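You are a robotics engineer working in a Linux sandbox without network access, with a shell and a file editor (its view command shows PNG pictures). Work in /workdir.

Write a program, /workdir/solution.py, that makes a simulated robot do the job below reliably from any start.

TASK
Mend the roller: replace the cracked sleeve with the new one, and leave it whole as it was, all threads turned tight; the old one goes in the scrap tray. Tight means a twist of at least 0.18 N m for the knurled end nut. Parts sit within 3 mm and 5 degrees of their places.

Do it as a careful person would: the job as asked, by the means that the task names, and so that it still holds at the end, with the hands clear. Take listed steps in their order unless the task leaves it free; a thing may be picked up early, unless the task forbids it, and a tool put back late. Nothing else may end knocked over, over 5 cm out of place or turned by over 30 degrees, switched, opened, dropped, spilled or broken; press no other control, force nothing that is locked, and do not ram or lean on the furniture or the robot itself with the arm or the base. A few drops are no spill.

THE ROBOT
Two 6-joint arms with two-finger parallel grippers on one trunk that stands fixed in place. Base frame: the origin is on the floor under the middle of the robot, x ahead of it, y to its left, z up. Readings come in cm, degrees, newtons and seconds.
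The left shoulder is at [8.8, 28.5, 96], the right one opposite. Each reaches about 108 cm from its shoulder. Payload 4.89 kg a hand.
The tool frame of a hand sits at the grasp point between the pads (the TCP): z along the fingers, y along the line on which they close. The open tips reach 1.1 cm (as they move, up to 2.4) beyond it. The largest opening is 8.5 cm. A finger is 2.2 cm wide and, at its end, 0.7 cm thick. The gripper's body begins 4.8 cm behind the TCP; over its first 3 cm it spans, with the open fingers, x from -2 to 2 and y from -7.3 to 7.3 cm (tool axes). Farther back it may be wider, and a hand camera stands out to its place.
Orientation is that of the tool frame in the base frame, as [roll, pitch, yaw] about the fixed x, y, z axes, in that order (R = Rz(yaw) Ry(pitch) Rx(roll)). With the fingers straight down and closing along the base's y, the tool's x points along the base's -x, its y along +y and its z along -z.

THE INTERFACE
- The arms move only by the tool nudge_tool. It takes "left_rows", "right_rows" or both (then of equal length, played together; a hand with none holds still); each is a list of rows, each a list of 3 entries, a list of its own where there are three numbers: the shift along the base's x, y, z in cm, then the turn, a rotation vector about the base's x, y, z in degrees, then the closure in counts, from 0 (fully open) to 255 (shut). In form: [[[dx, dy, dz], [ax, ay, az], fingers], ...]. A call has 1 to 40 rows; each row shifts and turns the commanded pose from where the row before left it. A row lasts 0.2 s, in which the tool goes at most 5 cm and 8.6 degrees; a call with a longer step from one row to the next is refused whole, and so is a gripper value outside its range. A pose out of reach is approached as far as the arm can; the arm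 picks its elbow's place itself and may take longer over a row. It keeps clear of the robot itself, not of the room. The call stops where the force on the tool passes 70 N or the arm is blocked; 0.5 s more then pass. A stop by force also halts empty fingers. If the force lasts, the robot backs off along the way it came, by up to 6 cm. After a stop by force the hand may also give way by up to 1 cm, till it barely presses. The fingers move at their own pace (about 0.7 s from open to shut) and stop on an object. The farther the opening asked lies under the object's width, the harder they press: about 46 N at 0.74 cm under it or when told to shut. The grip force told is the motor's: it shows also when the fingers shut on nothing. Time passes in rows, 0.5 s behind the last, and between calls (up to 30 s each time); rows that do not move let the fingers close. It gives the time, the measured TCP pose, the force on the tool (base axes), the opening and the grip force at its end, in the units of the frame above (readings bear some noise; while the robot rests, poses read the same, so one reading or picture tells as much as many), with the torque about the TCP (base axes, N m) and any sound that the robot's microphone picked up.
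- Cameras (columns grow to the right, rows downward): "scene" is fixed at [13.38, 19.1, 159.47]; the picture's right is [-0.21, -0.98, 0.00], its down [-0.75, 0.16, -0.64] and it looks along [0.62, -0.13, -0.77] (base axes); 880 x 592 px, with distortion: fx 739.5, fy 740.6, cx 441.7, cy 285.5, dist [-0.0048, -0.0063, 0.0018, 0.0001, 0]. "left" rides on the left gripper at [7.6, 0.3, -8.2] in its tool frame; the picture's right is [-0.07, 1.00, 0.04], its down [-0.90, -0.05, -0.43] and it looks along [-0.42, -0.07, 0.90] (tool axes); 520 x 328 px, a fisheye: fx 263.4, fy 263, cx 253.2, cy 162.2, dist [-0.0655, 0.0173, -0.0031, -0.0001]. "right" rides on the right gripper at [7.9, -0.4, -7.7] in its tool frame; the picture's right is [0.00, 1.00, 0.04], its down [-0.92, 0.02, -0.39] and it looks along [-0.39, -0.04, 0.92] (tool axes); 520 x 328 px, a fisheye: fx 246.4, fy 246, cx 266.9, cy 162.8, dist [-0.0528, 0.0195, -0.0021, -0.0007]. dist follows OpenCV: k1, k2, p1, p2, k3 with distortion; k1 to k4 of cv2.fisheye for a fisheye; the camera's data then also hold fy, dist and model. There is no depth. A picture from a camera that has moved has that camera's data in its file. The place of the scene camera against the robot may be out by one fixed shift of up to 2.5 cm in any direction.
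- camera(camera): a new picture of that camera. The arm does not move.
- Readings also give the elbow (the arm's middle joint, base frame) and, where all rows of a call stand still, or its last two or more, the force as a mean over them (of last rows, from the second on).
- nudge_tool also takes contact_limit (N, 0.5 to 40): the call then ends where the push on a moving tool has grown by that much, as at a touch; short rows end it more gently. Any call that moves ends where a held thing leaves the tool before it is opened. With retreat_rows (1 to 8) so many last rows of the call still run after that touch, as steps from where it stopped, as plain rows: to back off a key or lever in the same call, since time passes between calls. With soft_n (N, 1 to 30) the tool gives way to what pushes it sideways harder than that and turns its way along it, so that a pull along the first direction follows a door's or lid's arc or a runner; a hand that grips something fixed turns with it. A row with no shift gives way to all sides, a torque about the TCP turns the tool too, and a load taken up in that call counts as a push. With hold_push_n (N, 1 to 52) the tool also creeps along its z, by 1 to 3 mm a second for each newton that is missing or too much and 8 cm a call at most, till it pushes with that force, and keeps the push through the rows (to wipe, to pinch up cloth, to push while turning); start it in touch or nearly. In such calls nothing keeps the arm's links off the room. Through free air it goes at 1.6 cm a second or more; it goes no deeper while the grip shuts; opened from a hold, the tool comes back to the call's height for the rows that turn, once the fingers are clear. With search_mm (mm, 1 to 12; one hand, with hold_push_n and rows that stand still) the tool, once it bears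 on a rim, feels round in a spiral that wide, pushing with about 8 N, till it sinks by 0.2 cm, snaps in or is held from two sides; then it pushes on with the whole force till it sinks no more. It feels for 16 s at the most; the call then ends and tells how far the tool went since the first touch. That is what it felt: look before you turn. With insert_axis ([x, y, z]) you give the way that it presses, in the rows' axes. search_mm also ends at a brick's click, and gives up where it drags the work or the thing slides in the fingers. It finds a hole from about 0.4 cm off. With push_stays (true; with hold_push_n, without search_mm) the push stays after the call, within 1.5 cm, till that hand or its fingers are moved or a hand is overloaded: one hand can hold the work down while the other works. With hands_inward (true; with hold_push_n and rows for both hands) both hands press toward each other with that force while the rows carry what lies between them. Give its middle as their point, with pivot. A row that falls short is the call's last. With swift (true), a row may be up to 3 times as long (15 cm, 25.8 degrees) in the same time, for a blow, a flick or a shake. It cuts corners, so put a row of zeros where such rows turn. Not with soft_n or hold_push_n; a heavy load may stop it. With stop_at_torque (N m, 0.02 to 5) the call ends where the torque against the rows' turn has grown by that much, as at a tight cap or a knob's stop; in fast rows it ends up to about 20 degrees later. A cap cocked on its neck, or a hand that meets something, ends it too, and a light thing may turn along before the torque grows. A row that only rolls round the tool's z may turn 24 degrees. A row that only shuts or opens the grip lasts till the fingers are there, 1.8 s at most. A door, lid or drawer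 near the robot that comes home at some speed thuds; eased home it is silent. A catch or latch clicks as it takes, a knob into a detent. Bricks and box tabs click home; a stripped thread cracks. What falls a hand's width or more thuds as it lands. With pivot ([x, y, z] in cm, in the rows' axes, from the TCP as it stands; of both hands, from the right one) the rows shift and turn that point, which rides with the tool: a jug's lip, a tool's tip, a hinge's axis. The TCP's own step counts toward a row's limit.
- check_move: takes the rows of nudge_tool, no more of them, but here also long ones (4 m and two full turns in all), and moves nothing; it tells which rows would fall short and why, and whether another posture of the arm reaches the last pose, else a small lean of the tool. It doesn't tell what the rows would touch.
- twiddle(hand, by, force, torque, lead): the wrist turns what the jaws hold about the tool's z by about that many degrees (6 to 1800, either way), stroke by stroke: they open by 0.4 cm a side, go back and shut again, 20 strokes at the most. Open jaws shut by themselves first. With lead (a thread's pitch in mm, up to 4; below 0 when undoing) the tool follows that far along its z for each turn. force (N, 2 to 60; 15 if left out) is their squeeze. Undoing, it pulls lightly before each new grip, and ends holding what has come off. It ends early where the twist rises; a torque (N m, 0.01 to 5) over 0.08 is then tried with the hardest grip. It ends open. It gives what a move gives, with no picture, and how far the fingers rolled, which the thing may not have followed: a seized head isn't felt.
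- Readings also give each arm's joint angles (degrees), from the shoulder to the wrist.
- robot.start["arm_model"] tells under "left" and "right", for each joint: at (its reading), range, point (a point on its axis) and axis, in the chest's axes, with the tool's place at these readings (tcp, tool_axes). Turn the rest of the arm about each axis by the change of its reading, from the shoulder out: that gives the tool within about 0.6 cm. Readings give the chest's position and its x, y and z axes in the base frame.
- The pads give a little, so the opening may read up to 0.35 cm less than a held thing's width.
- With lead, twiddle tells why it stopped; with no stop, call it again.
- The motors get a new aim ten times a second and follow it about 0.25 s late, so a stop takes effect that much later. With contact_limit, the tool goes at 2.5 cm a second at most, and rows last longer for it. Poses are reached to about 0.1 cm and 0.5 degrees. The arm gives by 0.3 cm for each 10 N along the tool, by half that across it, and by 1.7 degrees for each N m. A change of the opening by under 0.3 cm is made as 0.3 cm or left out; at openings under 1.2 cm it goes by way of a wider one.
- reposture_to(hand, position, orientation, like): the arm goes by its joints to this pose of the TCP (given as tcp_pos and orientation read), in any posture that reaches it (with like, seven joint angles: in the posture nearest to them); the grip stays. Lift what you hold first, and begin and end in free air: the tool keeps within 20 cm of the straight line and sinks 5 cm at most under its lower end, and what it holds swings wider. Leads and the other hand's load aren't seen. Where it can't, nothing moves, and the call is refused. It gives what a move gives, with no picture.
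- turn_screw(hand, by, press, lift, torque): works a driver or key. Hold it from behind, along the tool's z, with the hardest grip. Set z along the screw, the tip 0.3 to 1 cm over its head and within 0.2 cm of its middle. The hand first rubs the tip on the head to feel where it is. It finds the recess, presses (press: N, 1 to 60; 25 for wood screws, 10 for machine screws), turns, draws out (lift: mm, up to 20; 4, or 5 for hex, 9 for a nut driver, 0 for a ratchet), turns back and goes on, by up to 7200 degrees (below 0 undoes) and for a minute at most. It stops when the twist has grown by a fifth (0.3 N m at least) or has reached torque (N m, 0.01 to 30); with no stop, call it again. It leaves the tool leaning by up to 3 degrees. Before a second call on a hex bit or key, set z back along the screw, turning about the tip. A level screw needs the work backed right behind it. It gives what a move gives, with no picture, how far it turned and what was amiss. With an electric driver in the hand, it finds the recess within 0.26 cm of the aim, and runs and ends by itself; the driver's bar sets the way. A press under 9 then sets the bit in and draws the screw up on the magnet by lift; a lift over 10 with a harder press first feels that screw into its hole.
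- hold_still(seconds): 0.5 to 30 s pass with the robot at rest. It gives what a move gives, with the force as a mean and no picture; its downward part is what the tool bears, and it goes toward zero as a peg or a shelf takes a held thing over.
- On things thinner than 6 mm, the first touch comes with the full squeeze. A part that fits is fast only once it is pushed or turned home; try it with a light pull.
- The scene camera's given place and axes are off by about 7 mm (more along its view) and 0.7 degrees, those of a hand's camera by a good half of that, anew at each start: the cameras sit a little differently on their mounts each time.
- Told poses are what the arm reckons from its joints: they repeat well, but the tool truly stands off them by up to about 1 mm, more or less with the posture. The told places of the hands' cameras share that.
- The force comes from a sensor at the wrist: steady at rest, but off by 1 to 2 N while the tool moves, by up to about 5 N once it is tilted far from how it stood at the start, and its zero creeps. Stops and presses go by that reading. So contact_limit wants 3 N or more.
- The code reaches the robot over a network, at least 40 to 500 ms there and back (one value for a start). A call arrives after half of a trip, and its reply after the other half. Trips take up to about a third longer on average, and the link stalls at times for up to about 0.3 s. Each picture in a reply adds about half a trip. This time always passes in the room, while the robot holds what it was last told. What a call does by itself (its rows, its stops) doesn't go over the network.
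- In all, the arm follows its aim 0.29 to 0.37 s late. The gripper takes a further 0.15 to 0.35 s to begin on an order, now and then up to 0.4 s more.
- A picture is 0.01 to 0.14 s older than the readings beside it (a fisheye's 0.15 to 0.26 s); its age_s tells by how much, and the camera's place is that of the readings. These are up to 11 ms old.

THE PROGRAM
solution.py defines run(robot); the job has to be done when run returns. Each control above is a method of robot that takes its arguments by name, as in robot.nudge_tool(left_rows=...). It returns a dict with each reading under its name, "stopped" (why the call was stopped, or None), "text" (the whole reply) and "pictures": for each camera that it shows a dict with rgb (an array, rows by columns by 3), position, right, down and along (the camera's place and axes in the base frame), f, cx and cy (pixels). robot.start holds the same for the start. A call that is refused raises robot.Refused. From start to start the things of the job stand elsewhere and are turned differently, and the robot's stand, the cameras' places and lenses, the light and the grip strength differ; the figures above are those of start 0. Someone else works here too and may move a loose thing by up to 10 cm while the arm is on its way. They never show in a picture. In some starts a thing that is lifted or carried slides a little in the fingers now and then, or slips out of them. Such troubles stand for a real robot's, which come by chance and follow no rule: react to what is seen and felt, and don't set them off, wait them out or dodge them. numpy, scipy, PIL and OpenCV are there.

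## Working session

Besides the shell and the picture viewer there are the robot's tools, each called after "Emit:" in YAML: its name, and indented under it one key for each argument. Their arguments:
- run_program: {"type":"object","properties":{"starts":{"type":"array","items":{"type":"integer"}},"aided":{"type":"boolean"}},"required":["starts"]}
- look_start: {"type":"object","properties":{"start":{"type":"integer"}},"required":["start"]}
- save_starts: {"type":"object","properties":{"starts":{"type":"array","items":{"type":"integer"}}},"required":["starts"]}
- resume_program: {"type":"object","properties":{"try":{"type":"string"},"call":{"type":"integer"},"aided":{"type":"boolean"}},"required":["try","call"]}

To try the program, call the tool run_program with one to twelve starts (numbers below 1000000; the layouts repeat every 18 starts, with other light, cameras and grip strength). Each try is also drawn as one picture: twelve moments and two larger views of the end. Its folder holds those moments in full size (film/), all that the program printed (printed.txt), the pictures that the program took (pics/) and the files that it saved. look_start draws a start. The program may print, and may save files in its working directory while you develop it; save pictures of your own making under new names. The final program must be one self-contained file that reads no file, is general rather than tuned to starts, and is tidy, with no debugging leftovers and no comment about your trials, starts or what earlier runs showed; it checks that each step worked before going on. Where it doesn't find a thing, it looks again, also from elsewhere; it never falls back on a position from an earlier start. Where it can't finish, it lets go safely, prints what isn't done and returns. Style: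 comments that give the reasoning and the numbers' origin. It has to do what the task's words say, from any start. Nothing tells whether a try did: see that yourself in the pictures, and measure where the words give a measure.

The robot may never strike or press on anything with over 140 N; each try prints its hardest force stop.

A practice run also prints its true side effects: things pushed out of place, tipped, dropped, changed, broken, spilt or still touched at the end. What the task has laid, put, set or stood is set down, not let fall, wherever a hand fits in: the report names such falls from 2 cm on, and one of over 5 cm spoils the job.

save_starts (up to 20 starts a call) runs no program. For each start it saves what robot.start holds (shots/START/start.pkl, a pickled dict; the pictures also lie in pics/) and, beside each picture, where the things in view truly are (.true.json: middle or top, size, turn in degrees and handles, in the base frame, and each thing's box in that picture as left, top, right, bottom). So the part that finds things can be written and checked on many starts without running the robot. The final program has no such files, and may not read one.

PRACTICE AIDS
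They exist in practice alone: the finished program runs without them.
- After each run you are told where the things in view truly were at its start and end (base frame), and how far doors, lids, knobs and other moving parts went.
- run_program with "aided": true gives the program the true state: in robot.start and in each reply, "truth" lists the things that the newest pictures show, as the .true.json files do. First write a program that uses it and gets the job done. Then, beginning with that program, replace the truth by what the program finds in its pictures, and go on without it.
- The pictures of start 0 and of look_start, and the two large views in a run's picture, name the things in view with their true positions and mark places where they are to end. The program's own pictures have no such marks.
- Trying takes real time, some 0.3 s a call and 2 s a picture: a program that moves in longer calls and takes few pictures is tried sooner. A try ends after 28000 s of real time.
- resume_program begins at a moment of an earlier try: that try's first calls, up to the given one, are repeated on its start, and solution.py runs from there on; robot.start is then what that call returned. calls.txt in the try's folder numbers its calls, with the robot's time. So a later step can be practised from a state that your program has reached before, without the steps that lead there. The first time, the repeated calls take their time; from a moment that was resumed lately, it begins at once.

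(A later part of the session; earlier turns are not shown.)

```bash
cd /workdir; cat src/00_head.py src/20_arm.py src/50_hand.py
```

```text
"""Replace the cracked sleeve of the spindle roller."""

import itertools
import time
from collections import namedtuple
from contextlib import suppress
from functools import cached_property

import cv2
import numpy as np
from scipy import ndimage
from scipy.optimize import least_squares
from scipy.spatial import ConvexHull, cKDTree
from scipy.spatial.transform import Rotation

UP = np.array([0.0, 0.0, 1.0])




# --------------------------------------------------------------------------- the arms' shape

# Every grip keeps the closing line level, so a pose is a point and two angles (degrees): the fingers lean
# by `lean` from straight down toward the azimuth `az`, and the hand's camera looks toward that azimuth.
Pose = namedtuple("Pose", "point az lean")

FULL_OPENING = 8.5
FINGER_HALF_WIDTH = 1.1
# About where a hand camera sits in the tool frame, and a sight line of it that passes clear of the fingers.
CAMERA_PLACE, CAMERA_AIM = np.array([7.7, 0, -8.0]), np.array([-0.3, 0, 0.95])


def tool_axes(az, lean):
    """The tool's x, y and z as columns, for one pose or for arrays of them."""
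    ahead, lean = heading(az), np.radians(np.asarray(lean, float))[..., None]
    z = np.sin(lean) * ahead - np.cos(lean) * UP
    x = -np.cos(lean) * ahead - np.sin(lean) * UP
    return np.stack([x, np.cross(z, x), z], -1)


def shifted(pose, shift):
    return pose._replace(point=pose.point + shift)


def tip_reach(opening):
    """How far the tips reach past the TCP: they swing on 5.7 cm links, from 1.1 cm open to 2.4 cm shut."""
    return np.sqrt(5.7 ** 2 - (opening / 2 - 0.6) ** 2) - 3.28


def finger_blocks(opening):
    """Corners, in the tool frame, of boxes round each finger's pad and its linkage."""
    inner, tip = opening / 2, tip_reach(opening)
    for side in (-1, 1):
        pad = itertools.product((-1.2, 1.2), (inner - 0.05, inner + 1.2), (tip + 0.1, tip - 3.9))
        knuckle = itertools.product((-2.1, 2.1), (inner - 0.1, inner + 3.4), (tip - 3.4, tip - 5.5))
        root = itertools.product((-2.1, 2.1), (min(inner, 1.0), 7.3), (-8.0,))
        yield np.array(list(pad)) * (1, side, 1)
        yield np.array([*knuckle, *root]) * (1, side, 1)


class ArmShape:
    """Reach and bulk of one arm, in the elbow-up posture in which it starts."""

    def __init__(self, start, side):
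        model = start["arm_model"][side]
        points = np.array(model["point"]) + start["chest position"]
        self.base, shoulder, _, elbow, wrist1, wrist2, flange = points
        across, tool_z = unit(wrist2 - wrist1), np.array(model["tool_axes"])[2]
        tcp = np.array(model["tcp"]) + start["chest position"]
        self.inward = np.sign(np.cross(flange - self.base, across)[2])
        self.offset = (wrist2 - self.base) @ across
        self.shoulder_offset = np.linalg.norm(shoulder - self.base)
        self.upper = np.linalg.norm(np.cross(elbow - shoulder, across))
        self.fore = np.linalg.norm(wrist1 - elbow)
        self.wrist = (np.linalg.norm(wrist2 - wrist1), np.linalg.norm(np.cross(flange - wrist2, tool_z)),
                      abs((tcp - wrist2) @ tool_z))

    def solve(self, point, az, lean):
        """Closed-form posture for arrays of poses: the joints' places, the wrist's roll, the reach to spare."""
        axes = tool_axes(az, lean)
        wrist3 = point - self.wrist[2] * axes[..., 2]
        out = wrist3 - self.base
        radius = np.maximum(np.hypot(out[..., 0], out[..., 1]), self.offset + 1)
        plane = azimuth(out) - self.inward * np.degrees(np.arcsin(self.offset / radius))
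        left = heading(plane + 90)
        link = np.cross(axes[..., 2], left)
        upright = np.linalg.norm(link, axis=-1)  # 0 where the wrist is singular
        link = unit(link)
        wrist2 = wrist3 - self.wrist[1] * link
        across = self.inward * left
        wrist1 = wrist2 - self.wrist[0] * across
        shoulder = self.base + (self.offset - self.wrist[0]) * across
        span = np.linalg.norm(wrist1 - shoulder, axis=-1, keepdims=True)
        along = (span ** 2 + self.upper ** 2 - self.fore ** 2) / (2 * span)
        line = (wrist1 - shoulder) / span
        elbow = shoulder + along * line + np.sqrt(np.maximum(self.upper ** 2 - along ** 2, 0)) * np.cross(line, left)
        roll = np.degrees(np.arctan2(-np.sum(link * axes[..., 1], -1), -np.sum(link * axes[..., 0], -1)))
        # Usable: 1 cm short of a straight elbow, not folded up, and 30 degrees off the wrist's singularity.
        spare = np.minimum.reduce([self.upper + self.fore - 1 - span[..., 0], span[..., 0] - 25,
                                   radius - 25, 50 * (upright - 0.5)])
        return dict(axes=axes, across=across, shoulder=shoulder, elbow=elbow, wrist1=wrist1, wrist2=wrist2,
                    wrist3=wrist3, link=link, plane=plane, roll=roll, spare=spare)

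    def spheres(self, point, az, lean, opening):
        """Spheres that cover the hand and the arm: centres (pose, sphere, xyz), radii, and the posture.

        The first 8 are the fingers'. The links' radii (4.3 to 5.5 cm), the camera (a 2.5 cm cube) and the
        box across from it (5.4 cm out) are measured in pictures of the robot.
        """
        j = self.solve(point, az, lean)
        inner, tip = opening / 2, tip_reach(opening)
        hand = np.array([(0, side * y, z, r) for y, z, r in
                         [(inner + 0.3, tip - 0.9, 1.1), (inner + 0.6, tip - 2.7, 1.2),
                          (inner + 1.5, tip - 5.3, 2.0), (0.6 * inner + 2.7, -7.0, 2.3)] for side in (-1, 1)]
                        + [(0, 0, -7.5, 2.8), (8.5, 0, -9.4, 2.2), (5.5, 0, -11, 1.5), (-3.6, 0, -10, 2.8),
                           *[(0, 0, z, 4.3) for z in (-12, -15, -18, -21, -24, -26.5)]])
        centres = [point[:, None] + np.einsum("nij,kj->nki", j["axes"], hand[:, :3])]
        radii = list(hand[:, 3])
        upper_side = (self.shoulder_offset - self.offset + self.wrist[0]) * j["across"]
        for a, b, count, radius in [(j["wrist3"], j["wrist2"] - 2.5 * j["link"], 5, 4.3),
                                    (j["wrist2"], j["wrist1"] - 2.5 * j["across"], 6, 4.3),
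                                    (j["wrist1"], j["elbow"], 11, 4.5),
                                    (j["elbow"] + upper_side, j["shoulder"] + upper_side, 8, 5.5)]:
            centres.append(a[:, None] + np.linspace(0, 1, count)[:, None] * (b - a)[:, None])
            radii += [radius] * count
        return np.concatenate(centres, 1), np.array(radii), j


# --------------------------------------------------------------------------- moving a hand

TOUCH = 4.0  # N: the least contact limit that stays clear of the sensor's error of 1 to 2 N
SPARE_OPENING = 1.8  # cm by which the fingers stand wider than a part that they go over


class Trouble(Exception):
    """A step did not work; the message says what was seen or felt."""


def path_through(poses, step, turn_step):
    """Straight legs through the poses, cut into steps of so many cm and degrees: arrays (points, azimuths, leans)."""
    corners = np.array([[*pose.point, pose.az, pose.lean] for pose in poses])
    path = [corners[:1]]
    for a, b in zip(corners, corners[1:]):
        steps = max(np.linalg.norm((b - a)[:3]) / step, np.linalg.norm((b - a)[3:]) / turn_step)
        path.append(np.linspace(a, b, int(np.ceil(steps - 1e-6)) + 1)[1:])
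    path = np.concatenate(path)
    return path[:, :3], path[:, 3], path[:, 4]


class Hand:
    """One arm with its gripper and camera. It keeps the commanded pose, from which all rows count."""

    def __init__(self, robot, side):
        self.robot, self.side = robot, side
        self.shape = ArmShape(robot.start, side)
        self.reply = robot.start
        self.mount = np.zeros(6)
        self.calibrated = False
        self.closure = self.counts(self.opening)
        self.held = None  # the held part, as a Body in the tool frame
        self.pose = Pose(self.point, 0.0, 0.0)
        self.adopt_measured()

    @staticmethod
    def counts(opening):
        return int(np.clip(round(255 * (1 - opening / FULL_OPENING)), 0, 255))

    def reading(self, name):
        return np.array(self.reply[f"{self.side}_{name}"], float)

    @property
    def point(self):
        return self.reading("tcp_pos")

    @property
    def axes(self):
        return Rotation.from_euler("xyz", self.reading("orientation"), degrees=True).as_matrix()

    @property
    def opening(self):
        return float(self.reading("gripper_width"))

    @property
    def gripping(self):
        # The motor's force also shows when the fingers are shut on nothing; no part is under 0.8 cm thick.
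        return self.reading("grasp_force") > 2 and self.opening > 0.4

    def plane(self, point, az=0.0, lean=0.0):
        """The azimuth of the arm's plane, where the wrist's roll is in the middle of its range."""
        return float(self.shape.solve(point, np.float64(az), np.float64(lean))["plane"])

    def adopt_measured(self):
        """Count from the measured pose, after a call that has moved the commanded one by itself."""
        self.commanded_axes = axes = self.axes
        az = azimuth(axes[:, 1]) - 90
        lean = np.degrees(np.arctan2(axes[:, 2] @ heading(az), -axes[2, 2]))
        plane = self.plane(self.point, az, lean)
        self.pose = Pose(self.point, plane + wrap(az - plane), lean)

    def call(self, control, **arguments):
        try:
            self.reply = {**self.reply, **control(**arguments)}
        except self.robot.Refused as refusal:
            raise Trouble(f"the robot refused a call: {refusal}") from refusal
        return self.reply["stopped"] or ""

    def play(self, rows, **options):
        return self.call(self.robot.nudge_tool, **{f"{self.side}_rows": rows}, **options)

    def move(self, *targets, step=4.0, turn_step=8.0, **options):
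        """Go through the poses in straight legs, by so many cm and degrees a row. Returns why it stopped early."""
        path = [Pose(*row) for row in zip(*path_through([self.pose, *targets], step, turn_step))][1:] or [self.pose]
        for first in range(0, len(path), 40):
            poses = [self.pose, *path[first:first + 40]]
            axes = [self.commanded_axes, *(tool_axes(p.az, p.lean) for p in poses[1:])]
            rows = [[(b.point - a.point).tolist(),
                     Rotation.from_matrix(after @ before.T).as_rotvec(degrees=True).tolist(), self.closure]
                    for a, b, before, after in zip(poses, poses[1:], axes, axes[1:])]
            stopped = self.play(rows, **options)
            self.pose, self.commanded_axes = poses[-1], axes[-1]
            if "row's line" in stopped and len(targets) == 1 and poses[0][1:] == poses[-1][1:]:
                line = unit(poses[-1].point - poses[0].point)
                self.pose = shifted(poses[0], line * (line @ (self.point - poses[0].point)))
            elif stopped or np.linalg.norm(self.point - self.pose.point) > 0.6:
                self.adopt_measured()
            if self.held and ("left the tool" in stopped or not self.gripping):
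                name, self.held = self.held.name, None
                raise Trouble(f"the {name} left the fingers")
            if stopped:
                return stopped
        return ""

    def rise(self, z):
        """Go straight up to the height z, or as near it as the arm reaches."""
        heights = np.linspace(self.pose.point[2], max(z, self.pose.point[2]), 20)
        poses = [self.pose._replace(point=at_height(self.pose.point, height)) for height in heights]
        self.move([poses[0], *(pose for pose in poses if self.shape.solve(*pose)["spare"] > 0)][-1], step=1.5)

    def lower(self, z, speed=1.0, force=TOUCH):
        """Go straight down to the height z at `speed` cm/s, or until a touch. True if it touched."""
        return bool(self.move(self.pose._replace(point=at_height(self.pose.point, z)),
                              step=0.2 * speed, contact_limit=force))

    def set_opening(self, opening):
        self.closure, self.held = self.counts(opening), None
        self.play([[[0, 0, 0], [0, 0, 0], self.closure]])

    def grasp(self, body, width, firm=False):
        """Close the fingers on a part, and check by the opening that it is this part.

        Only turning needs the firm grip. Else they aim just under the part's width, so that a part
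        that slips is not shot out by fingers that snap shut.
        """
        self.set_opening(0 if firm else 0.93 * width - 0.42)
        # The pads give by up to 0.35 cm, and the parts are out of round by 5 %.
        if not self.gripping or not 0.94 * width - 0.4 < self.opening < width + 0.3:
            raise Trouble(f"the fingers close to {self.opening:.1f} cm where the {body.name} is {width:.1f} cm wide")
        self.note_held(body.moved(self.axes[:, 1] * (self.axes[:, 1] @ (self.point - body.centre))))

    def let_go(self, spare=SPARE_OPENING):
        self.set_opening(self.opening + spare)

    def note_held(self, body):
        self.held = body._replace(centre=(body.centre - self.point) @ self.axes, axis=body.axis @ self.axes)

    @property
    def load(self):
        """The held part where it is now."""
        return self.held._replace(centre=self.point + self.axes @ self.held.centre, axis=self.axes @ self.held.axis)

    def twiddle(self, **arguments):
        stopped = self.call(self.robot.twiddle, hand=self.side, **arguments)
        self.adopt_measured()
        self.closure = 255 if self.gripping else self.counts(self.opening)
        return stopped

    def look(self):
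        time.sleep(0.25)  # a picture is up to 0.26 s old, and the arm has to be at rest in it
        self.call(self.robot.camera, camera=self.side)
        picture = Picture(self.reply["pictures"][self.side], (self.point, self.axes, self.opening))
        picture.remount(self.mount)
        return picture
```

```bash
cd /workdir; cat src/60_bench.py src/47_measure.py
```

```text
# --------------------------------------------------------------------------- planning

# For an upright part: how high over its foot the fingers' lowest corner goes, and its width there.
# The corner stays just above whatever is under the part; the flange is taken by its hub.
GRIPS = {"nut": (0.2, 2.6), "handle": (0.6, 2.55), "collar": (0.15, 2.0), "flange": (0.63, 2.2),
         "old sleeve": (4.7, 5.0), "new sleeve": (4.7, 5.0)}
# From the palm to the fingertips there are 7.2 cm, but the spindle stands 7.5 cm out of the flange's disc
# and 8 cm out of the sleeve. With these leans it passes beside the gripper's body.
SPINDLE_LEANS = {"nut": 0.0, "handle": 0.0, "collar": 0.0, "flange": 25.0, "old sleeve": 45.0, "new sleeve": 45.0}
ANY_ROLL = np.arange(-165.0, 166.0, 15.0)
LEAST_CLEARANCE = 0.3

# A way to take a part: with which hand, the part in its tool frame, its pose, and the width between the pads.
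Grip = namedtuple("Grip", "hand held pose width")


def upright_grip(body, lean):
    """The part in the tool frame when it is gripped standing, with its axis through the pads' low corner."""
    low, width = np.array(GRIPS[body.name]) * body.size
    x = FINGER_HALF_WIDTH * np.clip(lean / 40, -1, 1)
    axis = UP @ tool_axes(0.0, lean)
    crossing = low + (FINGER_HALF_WIDTH - abs(x)) * abs(axis[0])
    return body._replace(centre=np.array([x, 0, tip_reach(width)]) + (body.length / 2 - crossing) * axis, axis=axis)


def fallen_grip(body, az, lean):
    """The part in the tool frame when it is gripped as it lies, as deep as the table lets, and its width there."""
    axes = tool_axes(az, lean)
    if body.name not in ONE_WAY_UP and body.axis @ axes[:, 2] > 0:
        body = body._replace(axis=-body.axis)
    # Where along its axis the part is taken (its widest place), and how far the tips should reach past that.
    height, depth = {"flange": (0.25, 0.45), "collar": (0.45, 0.45), "nut": (0.8, 0.6), "handle": (2.25, 1.0)}.get(
        body.name, (6.0, 1.4))
    by_ends = abs(body.axis @ axes[:, 1]) > 0.7
    spot_on_axis, width = (body.centre, body.length) if by_ends else (body.at(height), 2 * body.radius)
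    x, sine, cosine = 0.25 * np.clip(lean / 30, -1, 1), abs(np.sin(np.radians(lean))), np.cos(np.radians(lean))
    room = spot_on_axis[2] - body.lowest - 0.15
    depth = min(depth, (room - (FINGER_HALF_WIDTH - abs(x)) * sine) / cosine)
    centre = np.array([x, 0, tip_reach(width) - depth]) + (body.centre - spot_on_axis) @ axes
    return body._replace(centre=centre, axis=body.axis @ axes), width


def upright_lean(held):
    """The lean at which a held part stands upright."""
    return np.degrees(np.arctan2(-held.axis[0], -held.axis[2]))


def righting_lean(held, lean):
    """The lean at which to put down a part that was taken at `lean`, so that it ends upright or nearer to that."""
    turn = wrap(upright_lean(held) - lean)
    if abs(turn) < 135:
        return lean + turn
    # Near the table the hand has some 110 degrees of lean. That lays an upside-down nut on its side,
    # and takes the flange far enough past its edge to settle on its disc.
    return lean - np.copysign(110 if held.name == "flange" else 90, lean)


def pose_with(held, centre, az, lean):
    """The pose that has the held part's middle at `centre`."""
    return Pose(centre - tool_axes(az, lean) @ held.centre, az, lean)


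def hang(held, lean):
    """How far the lowest point of a held part, or of the fingers, is under the part's middle."""
    up = UP @ tool_axes(0.0, lean)
    corner = tip_reach(np.ptp(held.rings()[..., 1])) * up[2] - FINGER_HALF_WIDTH * abs(up[0])
    return held.centre @ up - min((held.rings() @ up).min(), corner)


class Bench:
    """What is known of the table, and which poses and paths keep an arm clear of it."""

    def __init__(self, foot, size):
        self.foot, self.size = foot, size  # the spindle's axis on the table top, and the roller's size factor
        self.stack = ["old sleeve", "flange", "collar", "handle", "nut"]
        self.loose = {}  # name: Body, for the parts that are off the spindle and not in a hand
        self.last_seen = {}
        self.fixed = self.tray_rim = self.free_places = np.zeros((0, 3))
        self.tray = self.table_edges = self.lane = None

    @property
    def roller(self):
        return roller_bodies(self.foot, self.size, self.stack)

    @property
    def tip_z(self):
        return self.foot[2] + TIP_HEIGHT * self.size

    def seated(self, name):
        return Body.standing(name, self.foot + UP * self.size * SEATS[name], self.size)

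    def bodies(self, but=None):
        return [*self.roller, *(body for body in self.loose.values() if body.name != but)]

    def forget(self, name):
        self.last_seen[name] = self.loose.pop(name).centre

    def map_table(self, bare, to_things):
        """Note the table's edge, as far as it is seen, and the places where parts may be parked."""
        self.table_edges = ConvexHull(bare[:, :2]).equations
        self.free_places = bare[(to_things > 3.5) & (self.to_edge(bare) > 6) & (level_distance(bare, self.foot) < 32)]
        # The roller's side that is farthest from the edge stays free: there the parts go up and down.
        ring = self.foot + 10 * heading(np.arange(0, 360, 10.0))
        self.lane = ring[self.to_edge(ring).argmax()]
        self.avoid(self.lane)

    def to_edge(self, points):
        return -(points[..., :2] @ self.table_edges[:, :2].T + self.table_edges[:, 2]).max(-1)

    def avoid(self, place):
        """Park nothing within 7 cm of a place any more."""
        self.free_places = self.free_places[level_distance(self.free_places, place) > 7]

    def loose_points(self, but=None):
        return np.concatenate([self.tray_rim, *(body.surface() for body in self.loose.values() if body.name != but)])

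    def in_tray(self, name):
        """Whether a part rests on the tray's floor, with its middle well inside the rim."""
        if name not in self.loose or self.loose[name].lowest > self.foot[2] + 1:
            return False
        middle = tuple(map(float, self.loose[name].centre[:2]))
        return cv2.pointPolygonTest(self.tray_rim[:, :2].astype(np.float32), middle, True) > 2

    def clearance(self, hand, points, az, lean, opening, at=None, held=None):
        """For arrays of poses, the least distance of the arm and its load to anything; -100 out of reach.

        `at` names what the fingers work on and so may be near: "roller" or a loose part.
        """
        centres, radii, posture = hand.shape.spheres(points, az, lean, opening)
        over_plate = level_distance(centres, self.foot) < 7
        over_table = (centres[..., 2] - self.foot[2] - PLATE_HEIGHT * over_plate - radii)[:, 4:].min(1)
        if held:
            heights = np.linspace(-0.35, 0.35, 3)[:, None] * held.length
            local = np.einsum("nij,kj->nki", posture["axes"], held.centre + heights * held.axis)
            centres = np.concatenate([centres, points[:, None] + local], 1)
            radii = np.r_[radii, [held.radius + 0.3] * 3]
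        things = np.concatenate([self.fixed, self.loose_points(but=at)])
        gaps = cKDTree(np.concatenate([b.surface() for b in self.roller])).query(centres, distance_upper_bound=10)[0]
        if at == "roller":
            gaps[:, :9] = np.inf
        if len(things):
            gaps = np.minimum(gaps, cKDTree(things).query(centres, distance_upper_bound=10)[0])
        reached = (posture["spare"] > 0) & (abs(posture["roll"]) < 171)  # the last joint ends at 175 degrees
        return np.where(reached, np.minimum((gaps - radii).min(1), over_table + 0.2).clip(max=4.0), -100.0)

    def best_pose(self, hand, held, centres, lean, rise, at, azimuths=None, costs=0.0, next_lean=None, placing=False):
        """The clearest pose that has the part `held` at one of `centres`, free for `rise` cm above; or None.

        `costs` has a row for each centre and a column for each azimuth. With next_lean, the hand must also fit
        there with that lean, to take the part again.
        """
        centres = np.atleast_2d(centres)
        planes = np.array([hand.plane(centre) for centre in centres])[:, None]
        rolls = ANY_ROLL + 0 * planes if azimuths is None else wrap(np.array(azimuths) - planes)
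        az = (planes + rolls).ravel()
        points = np.repeat(centres, rolls.shape[1], 0) - tool_axes(az, lean + 0 * az) @ held.centre
        trials = [(up, lean) for up in np.linspace(0, rise, 2 + int(rise / 6))]
        if next_lean is not None:
            trials += [(1, next_lean), (6, next_lean)]
        opening = min(np.ptp(held.rings()[..., 1]) + SPARE_OPENING, FULL_OPENING)
        gaps = np.min([self.clearance(hand, points + up * UP, az, angle + 0 * az, opening, at, held if placing else None)
                       for up, angle in trials], 0)
        posture = hand.shape.solve(points, az, lean + 0 * az)
        score = (np.minimum(gaps, 2.5) + np.minimum(posture["spare"], 4) / 4 - abs(posture["roll"]) / 120
                 - (costs + 0 * rolls).ravel())
        best = np.argmax(np.where(gaps >= LEAST_CLEARANCE, score, -np.inf))
        if gaps[best] < LEAST_CLEARANCE:
            return None
        return Pose(points[best], posture["plane"][best] + wrap(az[best] - posture["plane"][best]), lean)

    def spindle_pose(self, hand, held):
        """A pose with the held part in its seat, from which it can go straight up and off; or None."""
        seat = self.seated(held.name)
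        # The hand passes down beside the spindle and on to the part's place, so its bulk should be on that side.
        place = self.tray if held.name == "old sleeve" else self.last_seen.get(held.name, self.lane)
        side = unit(heading(azimuth(self.lane - self.foot)) + 0.7 * heading(azimuth(place - self.foot)))
        azimuths = hand.plane(seat.centre) + ANY_ROLL
        return self.best_pose(hand, held, seat.centre, upright_lean(held), self.tip_z + 3.5 - seat.lowest, "roller",
                              azimuths, 2.5 * ramp(heading(azimuths) @ side, -0.1, 0.8))

    def tray_pose(self, hand, held, lean):
        """A pose with the held part on the tray's floor, at its middle if that is free and in reach; or None."""
        offsets = np.array([np.zeros(3), *heading(np.arange(0, 360, 60.0)), *2 * heading(np.arange(0, 360, 45.0))])
        centres = self.tray + offsets + UP * (TRAY_FLOOR + hang(held, lean))
        costs = np.linalg.norm(offsets, axis=1, keepdims=True)
        return self.best_pose(hand, held, centres, lean, 7, held.name, None, costs, placing=True)

    def grips(self, hand, body, lean, by_ends=False):
        """The clear ways to take a loose part with this lean: across its axis, or by its two ends."""
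        if body.axis[2] > 0.99:
            options = [(upright_grip(body, lean), GRIPS[body.name][1] * body.size, None)]
        elif body.axis[2] < -0.99:
            options = [(*fallen_grip(body, 0.0, lean), None)]
        else:
            options = [(*fallen_grip(body, az, lean), [az]) for az in azimuth(body.axis) + 90 * by_ends + np.array([0, 180])]
        poses = [self.best_pose(hand, held, body.centre, lean, 5, body.name, azimuths) for held, _, azimuths in options]
        return [Grip(hand, held, pose, width) for (held, width, _), pose in zip(options, poses) if pose]

    def parking_spots(self, hand, name):
        """Free places on the table where this hand can take a part from above, with their costs."""
        points = self.free_places[cKDTree(self.loose_points(but=name)[:, :2]).query(self.free_places[:, :2])[0] > 6]
        # Near the roller and on the arm's side of it, but far from the edge: a part that falls bounces and rolls.
        costs = (0.06 * level_distance(points, self.foot) + 0.02 * level_distance(points, hand.shape.base)
                 - 0.08 * np.minimum(self.to_edge(points), 22))
        planes = hand.shape.solve(points, 0 * costs, 0 * costs)["plane"]
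        fits = np.min([self.clearance(hand, points + 2.5 * UP + shift, planes, 0 * costs, 5.0, name)
                       for shift in (0, 2 * heading(planes), 12 * UP)], 0) > 1.5
        order = np.flatnonzero(fits)[np.argsort(costs[fits])]
        order = np.r_[order[:60:4], order[60::16]]
        return points[order], costs[order]

    def view_poses(self, hand, body):
        """Up to three clear poses from which the camera sees a place closely, as far apart as can be."""
        az, lean, away = (grid.ravel() for grid in np.meshgrid(hand.plane(body.centre) + ANY_ROLL, (15.0, 0, 35, -25, -50), (0, 5)))
        axes = tool_axes(az, lean)
        eyes = body.centre - (15 + body.length / 2 + away)[:, None] * (axes @ unit(CAMERA_AIM))
        points = eyes - axes @ CAMERA_PLACE
        points[:, 2] = np.maximum(points[:, 2], body.highest + 4.5)
        eyes = points + axes @ CAMERA_PLACE
        usable = self.clearance(hand, points, az, lean, FULL_OPENING) > 1.5
        for k in np.flatnonzero(usable):
            usable[k] = not any(other.hides(body.centre[None], eyes[k])[0] for other in self.roller)
        planes = hand.shape.solve(points, az, lean)["plane"]
        apart, poses = np.full(len(az), 16.0), []
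        for _ in range(min(3, usable.sum())):
            k = np.argmax(np.where(usable, apart - abs(lean - 15) / 8 - away / 2 - abs(az - planes) / 200, -np.inf))
            poses.append(Pose(points[k], planes[k] + wrap(az[k] - planes[k]), lean[k]))
            apart = np.minimum(apart, np.linalg.norm(eyes - eyes[k], axis=1))
        return sorted(poses, key=lambda pose: pose.az)

    def drop_risk(self, held, poses):
        """A measure of the harm that a slip may do along a path, in cm of carrying just over the table."""
        points, az, lean = path_through(poses, 1.0, 5.0)
        centres = points + tool_axes(az, lean) @ held.centre
        fall = np.maximum(centres[:, 2] - held.length / 2 - self.foot[2], 0)
        # A fallen part is taken to roll about 0.6 of its fall, and to be thrown off what it lands on.
        rolls_off = np.exp(-np.maximum(self.to_edge(centres), 0) / (0.6 * fall + 1))
        hits = ramp(-cKDTree(self.loose_points()[:, :2]).query(centres[:, :2])[0], -held.radius - 2, -held.radius)
        return np.sum(1 + fall * (rolls_off + 0.3 * hits))

    def carrying_routes(self, held, low, high):
        """Paths for a part from near the table to over the spindle: low, then up beside it. The least risky first."""
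        places = [low.point + tool_axes(low.az, low.lean) @ held.centre,
                  *(self.foot + radius * heading(az) for radius in (9, 13) for az in np.arange(0, 360, 20.0))]
        top, bottom = (pose.point[2] + tool_axes(pose.az, pose.lean)[2] @ held.centre for pose in (high, low))
        routes = [[low, shifted(low, rise * UP),
                   *(pose_with(held, at_height(place, z), az, high.lean) for z in (bottom + rise, top)), high]
                  for place in places for rise in (0, 3, 7) for az in (high.az, low.az, high.az - 60, high.az + 60)]
        return sorted(routes, key=lambda poses: self.drop_risk(held, poses))

    def route(self, hand, goal):
        """Poses that lead to the goal: straight if that is clear, else over the lowest level that is."""
        start = hand.pose

        def gaps(*poses):
            return self.clearance(hand, *path_through(poses, 1.0, 5.0), opening, None, hand.held)

        def raised(pose, z):
            """The pose as near under the height z as it can go straight up."""
            clear = gaps(pose, pose._replace(point=at_height(pose.point, max(z, pose.point[2]))))
            steps = np.argmax(np.r_[clear < min(clear[0] - 0.2, 1.5), True]) - 1
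            return shifted(pose, UP * max(z - pose.point[2], 0) * steps / max(len(clear) - 1, 1))

        def routes():
            if hand.held and goal.point[2] > start.point[2] + 10:
                yield from (poses[1:] for poses in self.carrying_routes(hand.held, start, goal))
            if hand.held and start.point[2] > goal.point[2] + 10:
                yield from (poses[-2::-1] for poses in self.carrying_routes(hand.held, goal, start))
            yield [goal]
            top = max(start.point[2], goal.point[2])
            for z in [top, *(z for z in self.foot[2] + np.array([11, 16, 24, 30, 35, 41]) if z > top)]:
                a, b = raised(start, z), raised(goal, z)
                yield [a, b, goal]
                # Half way the hand may point straight down and be nearer the shoulder, where it turns freely.
                middle = at_height((a.point + b.point) / 2, z)
                inward = unit((hand.shape.base - middle) * (1, 1, 0))
                yield from ([a, Pose(middle + pull * inward, (a.az + b.az) / 2, 0.0), b, goal] for pull in (0, 12, 24))
            # Failing these, detours are drawn at random: up from each end, aside, and upright in between.
            chance = np.random.default_rng(0)
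            for _ in range(150):
                a, b = (raised(pose, pose.point[2] + chance.uniform(0, 30)) for pose in (start, goal))
                z = self.foot[2] + chance.uniform(12, 42)
                c, d = (pose._replace(point=at_height(pose.point + inward * chance.uniform(0, 20) + chance.normal(0, 5, 3), z),
                                      lean=pose.lean * chance.integers(2)) for pose in (a, b))
                yield [a, c, d, b, goal]

        opening = max(hand.opening, FULL_OPENING * (1 - hand.closure / 255))
        wanted = max(min(1.5, gaps(start)[0] - 0.2, gaps(goal)[0] - 0.2), -1.5)
        best, best_gap = None, min(wanted, LEAST_CLEARANCE)
        for poses in routes():
            gap = gaps(start, *poses).min()
            if gap >= wanted:
                return poses
            if gap > best_gap:
                best, best_gap = poses, gap
        if best is None:
            raise Trouble(f"the {hand.side} arm has no clear path to {goal.point.round(1)}")
        return best


# --------------------------------------------------------------------------- measuring parts

PART_COLOURS = {"old sleeve": "pale wood", "new sleeve": "blue", "handle": "pale wood", "collar": "brass",
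                "nut": "black", "flange": "grey"}
LEAST_SUPPORT = 0.6  # a part that is there has edges on over 75 % of its outline, a wrong place on under half


def part_colour(picture, name):
    return picture.colours[PART_COLOURS[name]]


def colour_share(pictures, body):
    """How much of what the pictures show of the body has the part's colour."""
    shares = np.concatenate([part_colour(p, body.name)[body.silhouette(p) * p.open_view > 0] for p in pictures])
    return shares.sum() / max(len(shares), 1)


def best_shift(pictures, body, shifts, others=()):
    """Of the shifts the one that puts most of the body's outline on edges: its score and the shifted body."""
    shifts = np.reshape(shifts, (-1, 3))
    score = np.zeros(len(shifts))
    for picture in pictures:
        points, normals = visible_outline(picture, body, others)
        stride = 1 + len(points) * len(shifts) // 500000
        points, normals = points[::stride], normals[::stride]
        drift = picture.project(body.centre + shifts) - picture.project(body.centre)
        columns, rows = (np.clip(drift[:, k, None] + picture.project(points)[:, k] + 0.5, 0, size - 1).astype(np.int32)
                         for k, size in enumerate(picture.rgb.shape[1::-1]))
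        score += stride * picture.edges[rows, columns, np.round(azimuth(normals) / 15).astype(int) % 12].sum(1)
    return score.max(), body.moved(shifts[score.argmax()])


def find_again(picture, body, others):
    """A part that should lie as known and within 1.2 cm of its known place; None if it does not."""
    _, near = best_shift([picture], body, level_grid(np.zeros(3), 1.2, 0.05), others)  # 0.05 cm is a pixel
    fit = fit_outlines([picture], lambda v: [near.moved(v)], (0.3, 0.3, 0.01), others, (3, 2, 2))
    return fit.bodies[0] if fit.support > LEAST_SUPPORT else None


def recognise(pictures, standing, others):
    """A part as it rests within 2.5 cm of the body `standing`: upright, upside down or on its side; or None."""
    one_way = standing.name in ONE_WAY_UP
    guesses = [standing._replace(axis=axis) for axis in (UP, -UP)[:1 + one_way]]
    guesses += [standing._replace(centre=standing.at(0) + 0.95 * standing.radius * UP, axis=axis)
                for axis in heading(np.arange(30) * (12.0 if one_way else 6.0))]
    # It may be on the table, or on the stand's plate or the tray's floor.
    shifts = [level_grid(UP * floor, 2.5, 0.1) for floor in (0, PLATE_HEIGHT / 2, PLATE_HEIGHT)]
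    ranked = sorted((best_shift(pictures, guess, shifts, others) for guess in guesses), key=lambda found: -found[0])
    fits = [fit_outlines(pictures, lambda v, near=near: [near.moved(v[:3], v[3:])],
                         (0.3, 0.3, 0.05, 0.02, 0.02, 0.1), others, (3, 3, 2, 2)) for _, near in ranked[:6]]
    fit = max(fits, key=lambda found: best_shift(pictures, found.bodies[0], np.zeros(3), others)[0])
    body = fit.bodies[0]
    if fit.support < LEAST_SUPPORT or colour_share(pictures, body) < 0.2:
        return None
    return body._replace(axis=UP * np.sign(body.axis[2])) if abs(body.axis[2]) > 0.995 else body


def measure_roller(picture, bodies, others=()):
    """The spindle and its parts as they stand now: it has play in its socket, and each part has some on it."""
    pivot = bodies[0].at(0)

    def build(v):
        turn = np.array([v[2], v[3], 0])
        moved = [b.moved(np.r_[v[:2], 0] + np.cross(turn, b.centre - pivot), turn) for b in bodies[1:]]
        return moved[:2] + [b.moved(np.r_[v[4 + 2 * k:6 + 2 * k], 0]) for k, b in enumerate(moved[2:])]

    spread = [0.02] * 2 + [0.002] * 2 + [0.01] * 2 * (len(bodies) - 3)
    return fit_outlines([picture], build, spread, others, (4, 2, 2)).bodies


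def find_on_spindle(picture, roller, seated):
    """The part as it sits on top of the roller's other bodies, up to 1 cm over its seat; None if it is not there."""
    *below, body = measure_roller(picture, [*roller, seated])
    _, near = best_shift([picture], body, np.arange(-0.2, 1.0, 0.05)[:, None] * UP, below)
    fit = fit_outlines([picture], lambda v: [near.moved(v)], (0.004, 0.004, 0.1), below, (3, 2, 2))
    return fit.bodies[0] if fit.support > LEAST_SUPPORT and colour_share([picture], fit.bodies[0]) > 0.2 else None


def measure_held(picture, body):
    """A held part as it sits in the fingers now: it may have slid down between the flat pads."""
    _, near = best_shift([picture], body, np.arange(-0.5, min(body.length, 3.0), 0.04)[:, None] * -UP)
    fit = fit_outlines([picture], lambda v: [near.moved(v)], (0.02, 0.02, 0.1), (), (3, 2, 2))
    # One view tells the height to 0.25 cm; within that, the grip itself has placed the part better.
    slid = abs(fit.bodies[0].centre[2] - body.centre[2]) > 0.25 and fit.support > 0.4
    return fit.bodies[0] if slid else body
```

```bash
cd /workdir; cat dev/build.sh dev/rec.py dev/main_dev.py dev/lib.py dev/t17.py dev/ed.py; ls dev; ls runs/016_start9
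```

```text
cd /workdir; cat src/*.py dev/rec.py dev/main_dev.py "$@" > solution.py; python3 -m py_compile solution.py; date


# ---- development only: records pictures and calls
import pickle as _pk
np.set_printoptions(precision=2, suppress=True, linewidth=170)
class Rec:
    def __init__(s, robot):
        s._r=robot; s.start=robot.start; s.Refused=robot.Refused; s.shots=[]; s.truth={}; s.tag=''; s.log=open('log.txt','w'); s._t(robot.start); s.last=dict(robot.start); s.n=0
    def _t(s,rep):
        s.fresh=[]
        for x in rep.get('truth') or []: s.truth[x['name']]=x; s.fresh.append(x['name'])
    def __getattr__(s,name):
        f=getattr(s._r,name)
        def call(**k):
            rep=f(**k); s._t(rep); s.last.update(rep); l=s.last; s.n+=1
            if name=='camera':
                c=k['camera']; pic=dict(rep['pictures'][c]); pic.update(tag=s.tag,cam=c,truth=dict(s.truth),fresh=s.fresh,clock=l['clock'],call=s.n)
                if c!='scene': pic.update(tcp=np.array(l[c+'_tcp_pos']),Rt=Rotation.from_euler('xyz',l[c+'_orientation'],degrees=True).as_matrix(),width=l[c+'_gripper_width'])
                s.shots.append(pic); print(s.n,l['clock'],'camera',c,'shot',len(s.shots)-1,file=s.log)
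            else:
                h=k.get('hand') or ('left' if 'left_rows' in k else 'right'); rows=k.get(h+'_rows',[])
                o={a:b for a,b in k.items() if 'rows' not in a and a!='hand'}
                print(s.n,l['clock'],name[:5],h[0],len(rows),np.sum([r[0] for r in rows],0),o or '',l[h+'_tcp_pos'],l[h+'_orientation'],'F',l[h+'_ft_force'],'T',l[h+'_ft_torque'],'w',l[h+'_gripper_width'],l[h+'_grasp_force'],(rep['stopped'] or '')[:110],file=s.log)
            s.log.flush()
            return rep
        return call
    def save(s): _pk.dump(s.shots,open('shots.pkl','wb')); _pk.dump(s.start,open('start.pkl','wb'))
TRUE_NAMES={'nut':'knurled end nut','handle':'roller handle','collar':'brass collar','flange':'end flange','old sleeve':'cracked sleeve','new sleeve':'new sleeve'}
REC=None; FIT=[None]; INJECT=None
def debug(tag,name,body,*rest):
    r=REC; t=r.truth.get(TRUE_NAMES.get(name)); e=''
    if t is not None and r.shots and TRUE_NAMES[name] in r.shots[-1]['fresh']:
        e=f"err {body.centre-t['centre']} tilt {np.degrees(np.arccos(np.clip(body.axis[2],-1,1))):.0f}/{t['tilt']}" if body is not None else f"NONE true {t['centre']} {t['tilt']}"
    elif name: e=f"at {body.centre} ax {body.axis}" if body is not None else 'NONE'
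    if r.shots: r.shots[-1].setdefault('notes',[]).append((tag,name,None if body is None else tuple(body))); r.shots[-1]['tag']=f'{tag} {name}'
    print(f"#{r.n} t{r.last['clock']:.0f} s{len(r.shots)-1} {tag} {name} {e}",*[('%.2f'%x if isinstance(x,(float,np.floating)) else x) for x in rest],file=r.dbg); r.dbg.flush()
def _wrap(owner,fname,after):
    f=owner[fname] if isinstance(owner,dict) else getattr(owner,fname)
    def g(*a,**k):
        out=f(*a,**k); after(out,*a); return out
    if isinstance(owner,dict): owner[fname]=g
    else: setattr(owner,fname,g)
_G=globals()
_wrap(_G,'fit_outlines',lambda o,*a:FIT.__setitem__(0,o))
_wrap(_G,'find_again',lambda o,p,b,*a:debug('find_again',b.name,o,FIT[0].support))
_wrap(_G,'recognise',lambda o,p,b,*a:(REC.shots[-1].update(rec=(len(p),tuple(b),[tuple(x) for x in a[0]])),debug('recognise',b.name,o,b.centre,o and o.axis)))
_wrap(_G,'find_on_spindle',lambda o,p,r,b:debug('on_spindle',b.name,o,FIT[0].support,colour_share([p],FIT[0].bodies[0]),FIT[0].bodies[0].centre[2]-b.centre[2]))
_wrap(_G,'measure_held',lambda o,p,b:debug('held',b.name,o,'' if o is b else f'MOVED {o.centre-b.centre}'))
_wrap(_G,'spot',lambda o,p,pat,*a:debug('spot','',None,pat[0][0],len(p),*o))
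_wrap(_G,'changed_places',lambda o,*a:debug('changed','',None,a[4].name,[x[:2].round(1).tolist() for x in o[:4]],len(o)))
_wrap(Lookout,'calibrate',lambda o,s,h,*a:debug('calibrated','',None,h.side,FIT[0].support,o[0],o[1],h.mount[:3]))
_wrap(Lookout,'travel',lambda o,s,h,g:np.linalg.norm(h.point-g.point)>0.2 and debug('miss','',None,h.point-g.point))
_wrap(Hand,'look',lambda o,h:REC.shots[-1].update(mount=h.mount.copy(),load=tuple(h.load) if h.held else None,stack=list(JOB.bench.stack) if JOB.bench else None))
_print=print
def print(*a,**k):
    if 'file' not in k and REC: _print(f'#{REC.n} >>>',*a,file=REC.dbg); REC.dbg.flush()
    if 'file' in k or not INJECT: _print(*a,**k)
def run(robot):
    global REC,JOB
    REC=robot=Rec(robot); robot.dbg=open('dbg.txt','w'); JOB=job=Job(robot)
    if INJECT: INJECT(job)
    try: job.do()
    except Exception as e:
        import traceback; traceback.print_exc(file=robot.dbg); _print('FAILED',repr(e)[:200]); robot.dbg.flush()
        try: robot.camera(camera='scene'); job.hands[0].look()
        except Exception: pass
    finally:
        robot.save()
        if job.bench: _pk.dump({**{k:v for k,v in vars(job.bench).items() if k!='loose'},'mounts':{h.side:h.mount for h in job.hands},'main':job.hands[0].side},open('bench.pkl','wb'))
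import glob,json,pickle,time
exec(''.join(open(f).read() for f in sorted(glob.glob('/workdir/src/*.py'))))
from mont import mont
np.set_printoptions(precision=2, suppress=True, linewidth=170)
def load_start(i):
    s=pickle.load(open(f'/workdir/shots/{i}/start.pkl','rb')); T={}
    for c in ['scene','left','right']:
        for t in json.load(open(f'/workdir/shots/{i}/pics/000_{c}.true.json'))['things']: T.setdefault(t['name'],t)
    return s,T
def load_shots(run):
    S=pickle.load(open(f'/workdir/runs/{run}/shots.pkl','rb'))
    return [Picture(d,(d['tcp'],d['Rt'],d['width']) if d['cam']!='scene' else None) for d in S]
def overlay(pic,bodies,others=(),centre=None,half=(60,60),zoom=4,flip=True):
    c=pic.project(bodies[-1].centre if centre is None else centre); o=np.round(c-half)
    M=np.array([[zoom,0,-o[0]*zoom],[0,zoom,-o[1]*zoom]],float)
    im=cv2.warpAffine(pic.rgb,M,(int(2*half[0]*zoom),int(2*half[1]*zoom)),flags=cv2.INTER_CUBIC)
    for k,b in enumerate(bodies):
        pts,_=visible_outline(pic,b,[*bodies[:k],*bodies[k+1:],*others])
        for q in (pic.project(pts)-o)*zoom: cv2.circle(im,tuple(np.round(q).astype(int)),1,(0,255,0),-1)
    return np.ascontiguousarray(im[::-1,::-1]) if flip and pic.fisheye else im
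FULL=['old sleeve','flange','collar','handle','nut']
def true_roller(i):
    s,T=load_start(i%18); z0=T['new sleeve']['foot_top_z'][0]
    zs=[z0,T['cracked sleeve']['foot_top_z'][0]]+[T[n]['foot_top_z'][1] for n in ('cracked sleeve','end flange','brass collar','roller handle','knurled end nut','new sleeve')]
    return np.polyfit([0,6.6,14.6,15.9,16.8,21.3,23,8],zs,1)
TN={'nut':'knurled end nut','handle':'roller handle','collar':'brass collar','flange':'end flange','old sleeve':'cracked sleeve','new sleeve':'new sleeve'}
def debug(*a): pass
def load_run(run):
    P=load_shots(run); B=pickle.load(open(f'/workdir/runs/{run}/bench.pkl','rb'))
    for p in P:
        if p.data['cam']!='scene': p.remount(B['mounts'][p.data['cam']])
    return P,B
def note(p,tag):
    for t,n,b in p.data.get('notes',[]):
        if t==tag and b is not None: return Body(*b)
class FakeRobot:
    def __init__(s,start): s.start=start
def load_job(run,shot=-1):
    P,B=load_run(run); job=Job(FakeRobot(pickle.load(open(f'/workdir/runs/{run}/start.pkl','rb'))))
    job.bench=b=Bench(B['foot'],B['size']); vars(b).update({k:v for k,v in B.items() if k!='mounts'})
    if P[0].data['cam']=='left': job.hands.reverse()
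    d=P[shot].data; b.stack=list(d['stack'])
    for n in TN:
        if n not in b.stack and d['truth'][TN[n]]['foot_top_z'][0]<b.foot[2]+1: b.loose[n]=Body(n,np.array(d['truth'][TN[n]]['centre']),UP,b.size)
    h=[h for h in job.hands if h.side==d['cam']][0]
    h.reply={f'{h.side}_tcp_pos':d['tcp'],f'{h.side}_orientation':Rotation.from_matrix(d['Rt']).as_euler('xyz',degrees=True),f'{h.side}_gripper_width':d['width']}; h.adopt_measured()
    if d['load']: h.note_held(Body(*d['load']))
    return job,h,P
from lib import *
import sys
# plan the whole job offline and draw the carrying paths from above
def job_from(run):
    P,B=load_run(run); job=Job(FakeRobot(pickle.load(open(f'/workdir/runs/{run}/start.pkl','rb'))))
    job.bench=b=Bench(B['foot'],B['size']); job.hands.sort(key=lambda h:h.side!=B['main'])
    k=[i for i,p in enumerate(P) if any(n[0]=='calibrated' for n in p.data.get('notes',[]))][0]
    pics=P[k-10:k+1]
    foot,_=spot(pics,SLEEVE_PATTERN,b.foot,40); b.loose['new sleeve']=Body.standing('new sleeve',foot,b.size)
    b.map_table(*bare_table(pics,b.foot,b.bodies())); b.fixed=B['fixed']; job.map_tray(pics)
    job.pics=pics
    return job
def draw(job,paths):
    b=job.bench; g=level_grid(b.foot,36,0.18); im=np.zeros(g.shape,np.float32); n=np.zeros(g.shape[:2])
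    for p in job.pics[-5:]:
        c,s=table_view(p,g,[]); im+=c*s[...,None]; n+=s
    im=(im/np.maximum(n,1)[...,None]).clip(0,255).astype(np.uint8)
    px=lambda q:tuple(((q-g[0,0])[1::-1]/0.18).round().astype(int))
    im[abs(b.to_edge(g))<0.2]=(255,0,255)
    for name,c in paths:
        for a,e in zip(c,c[1:]): cv2.line(im,px(a),px(e),((255,0,0) if 'sleeve' in name else (255,160,0)) if a[2]>b.foot[2]+15 else (0,160,0),2)
        cv2.circle(im,px(min(c[0],c[-1],key=lambda q:q[2])),6,(0,0,0),2)
    return np.ascontiguousarray(im[::-1,::-1])
if __name__=='__main__':
  ims=[]
  for run in sys.argv[1:]:
    job=job_from(run.split('/')[-1]); b=job.bench; paths=[]; t0=time.time(); risks=[]
    def go(h,held,a,g):
        h.pose=a; h.held=held; w=GRIPS[held.name][1]; h.reply={**h.reply,h.side+'_gripper_width':w}; h.closure=h.counts(w)
        r=[a,*b.route(h,g)]; p,az,l=path_through(r,1,5); paths.append((held.name,p+tool_axes(az,l)@held.centre)); risks.append(round(b.drop_risk(held,r)))
    for name in FULL[::-1]:
        held=upright_grip(b.seated(name),SPINDLE_LEANS[name]); h=job.hands[0]
        if name=='old sleeve': h=next(h for h in job.hands if b.spindle_pose(h,held) and b.tray_pose(h,held,45.))
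        sp=b.spindle_pose(h,held); a=shifted(sp,UP*(b.tip_z+2.5-b.seated(name).lowest)); b.stack.remove(name)
        g=b.tray_pose(h,held,45.) if name=='old sleeve' else job.parking_pose(h,held,sp.lean)
        go(h,held,a,shifted(g,UP*(2+held.length/3))); b.loose[name]=held._replace(centre=g.point+tool_axes(*g[1:])@held.centre,axis=UP)
    for name in ['new sleeve']+FULL[1:]:
        grip=next(g for h in job.hands for g in b.grips(h,b.loose[name],SPINDLE_LEANS[name]) if b.spindle_pose(h,g.held)); b.forget(name)
        sp=b.spindle_pose(grip.hand,grip.held); go(grip.hand,grip.held,shifted(grip.pose,4*UP),shifted(sp,UP*(b.tip_z+3-b.seated(name).lowest))); b.stack.append(name)
    print(run,job.hands[0].side,'edge',b.to_edge(b.foot).round(1),risks,round(time.time()-t0,1)); ims.append(draw(job,paths))
  mont(ims,4)
def sub(path, old, new, count=1):
    path='/workdir/'+path
    s=open(path).read(); assert old in s, (path, old[:60]); open(path,'w').write(s.replace(old,new,count))
def span(path, a, b, new):
    path='/workdir/'+path
    s=open(path).read(); i=s.index(a); j=s.index(b,i) if b else len(s); open(path,'w').write(s[:i]+new+s[j:])
base.py
build.sh
cam.py
e1.py
e2.py
e3.py
e4.py
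e5.py
ed.py
lib.py
main_dev.py
mont.py
rec.py
rep.py
t1.py
t10.py
t11.py
t12.py
t13.py
t14.py
t15.py
t16.py
t17.py
t2.py
t3.py
t4.py
t5.py
t6.py
t7.py
t8.py
t9.py
bench.pkl
calls.txt
dbg.txt
film
film.png
log.txt
pics
printed.txt
shots.pkl
solution.py
start.pkl
```

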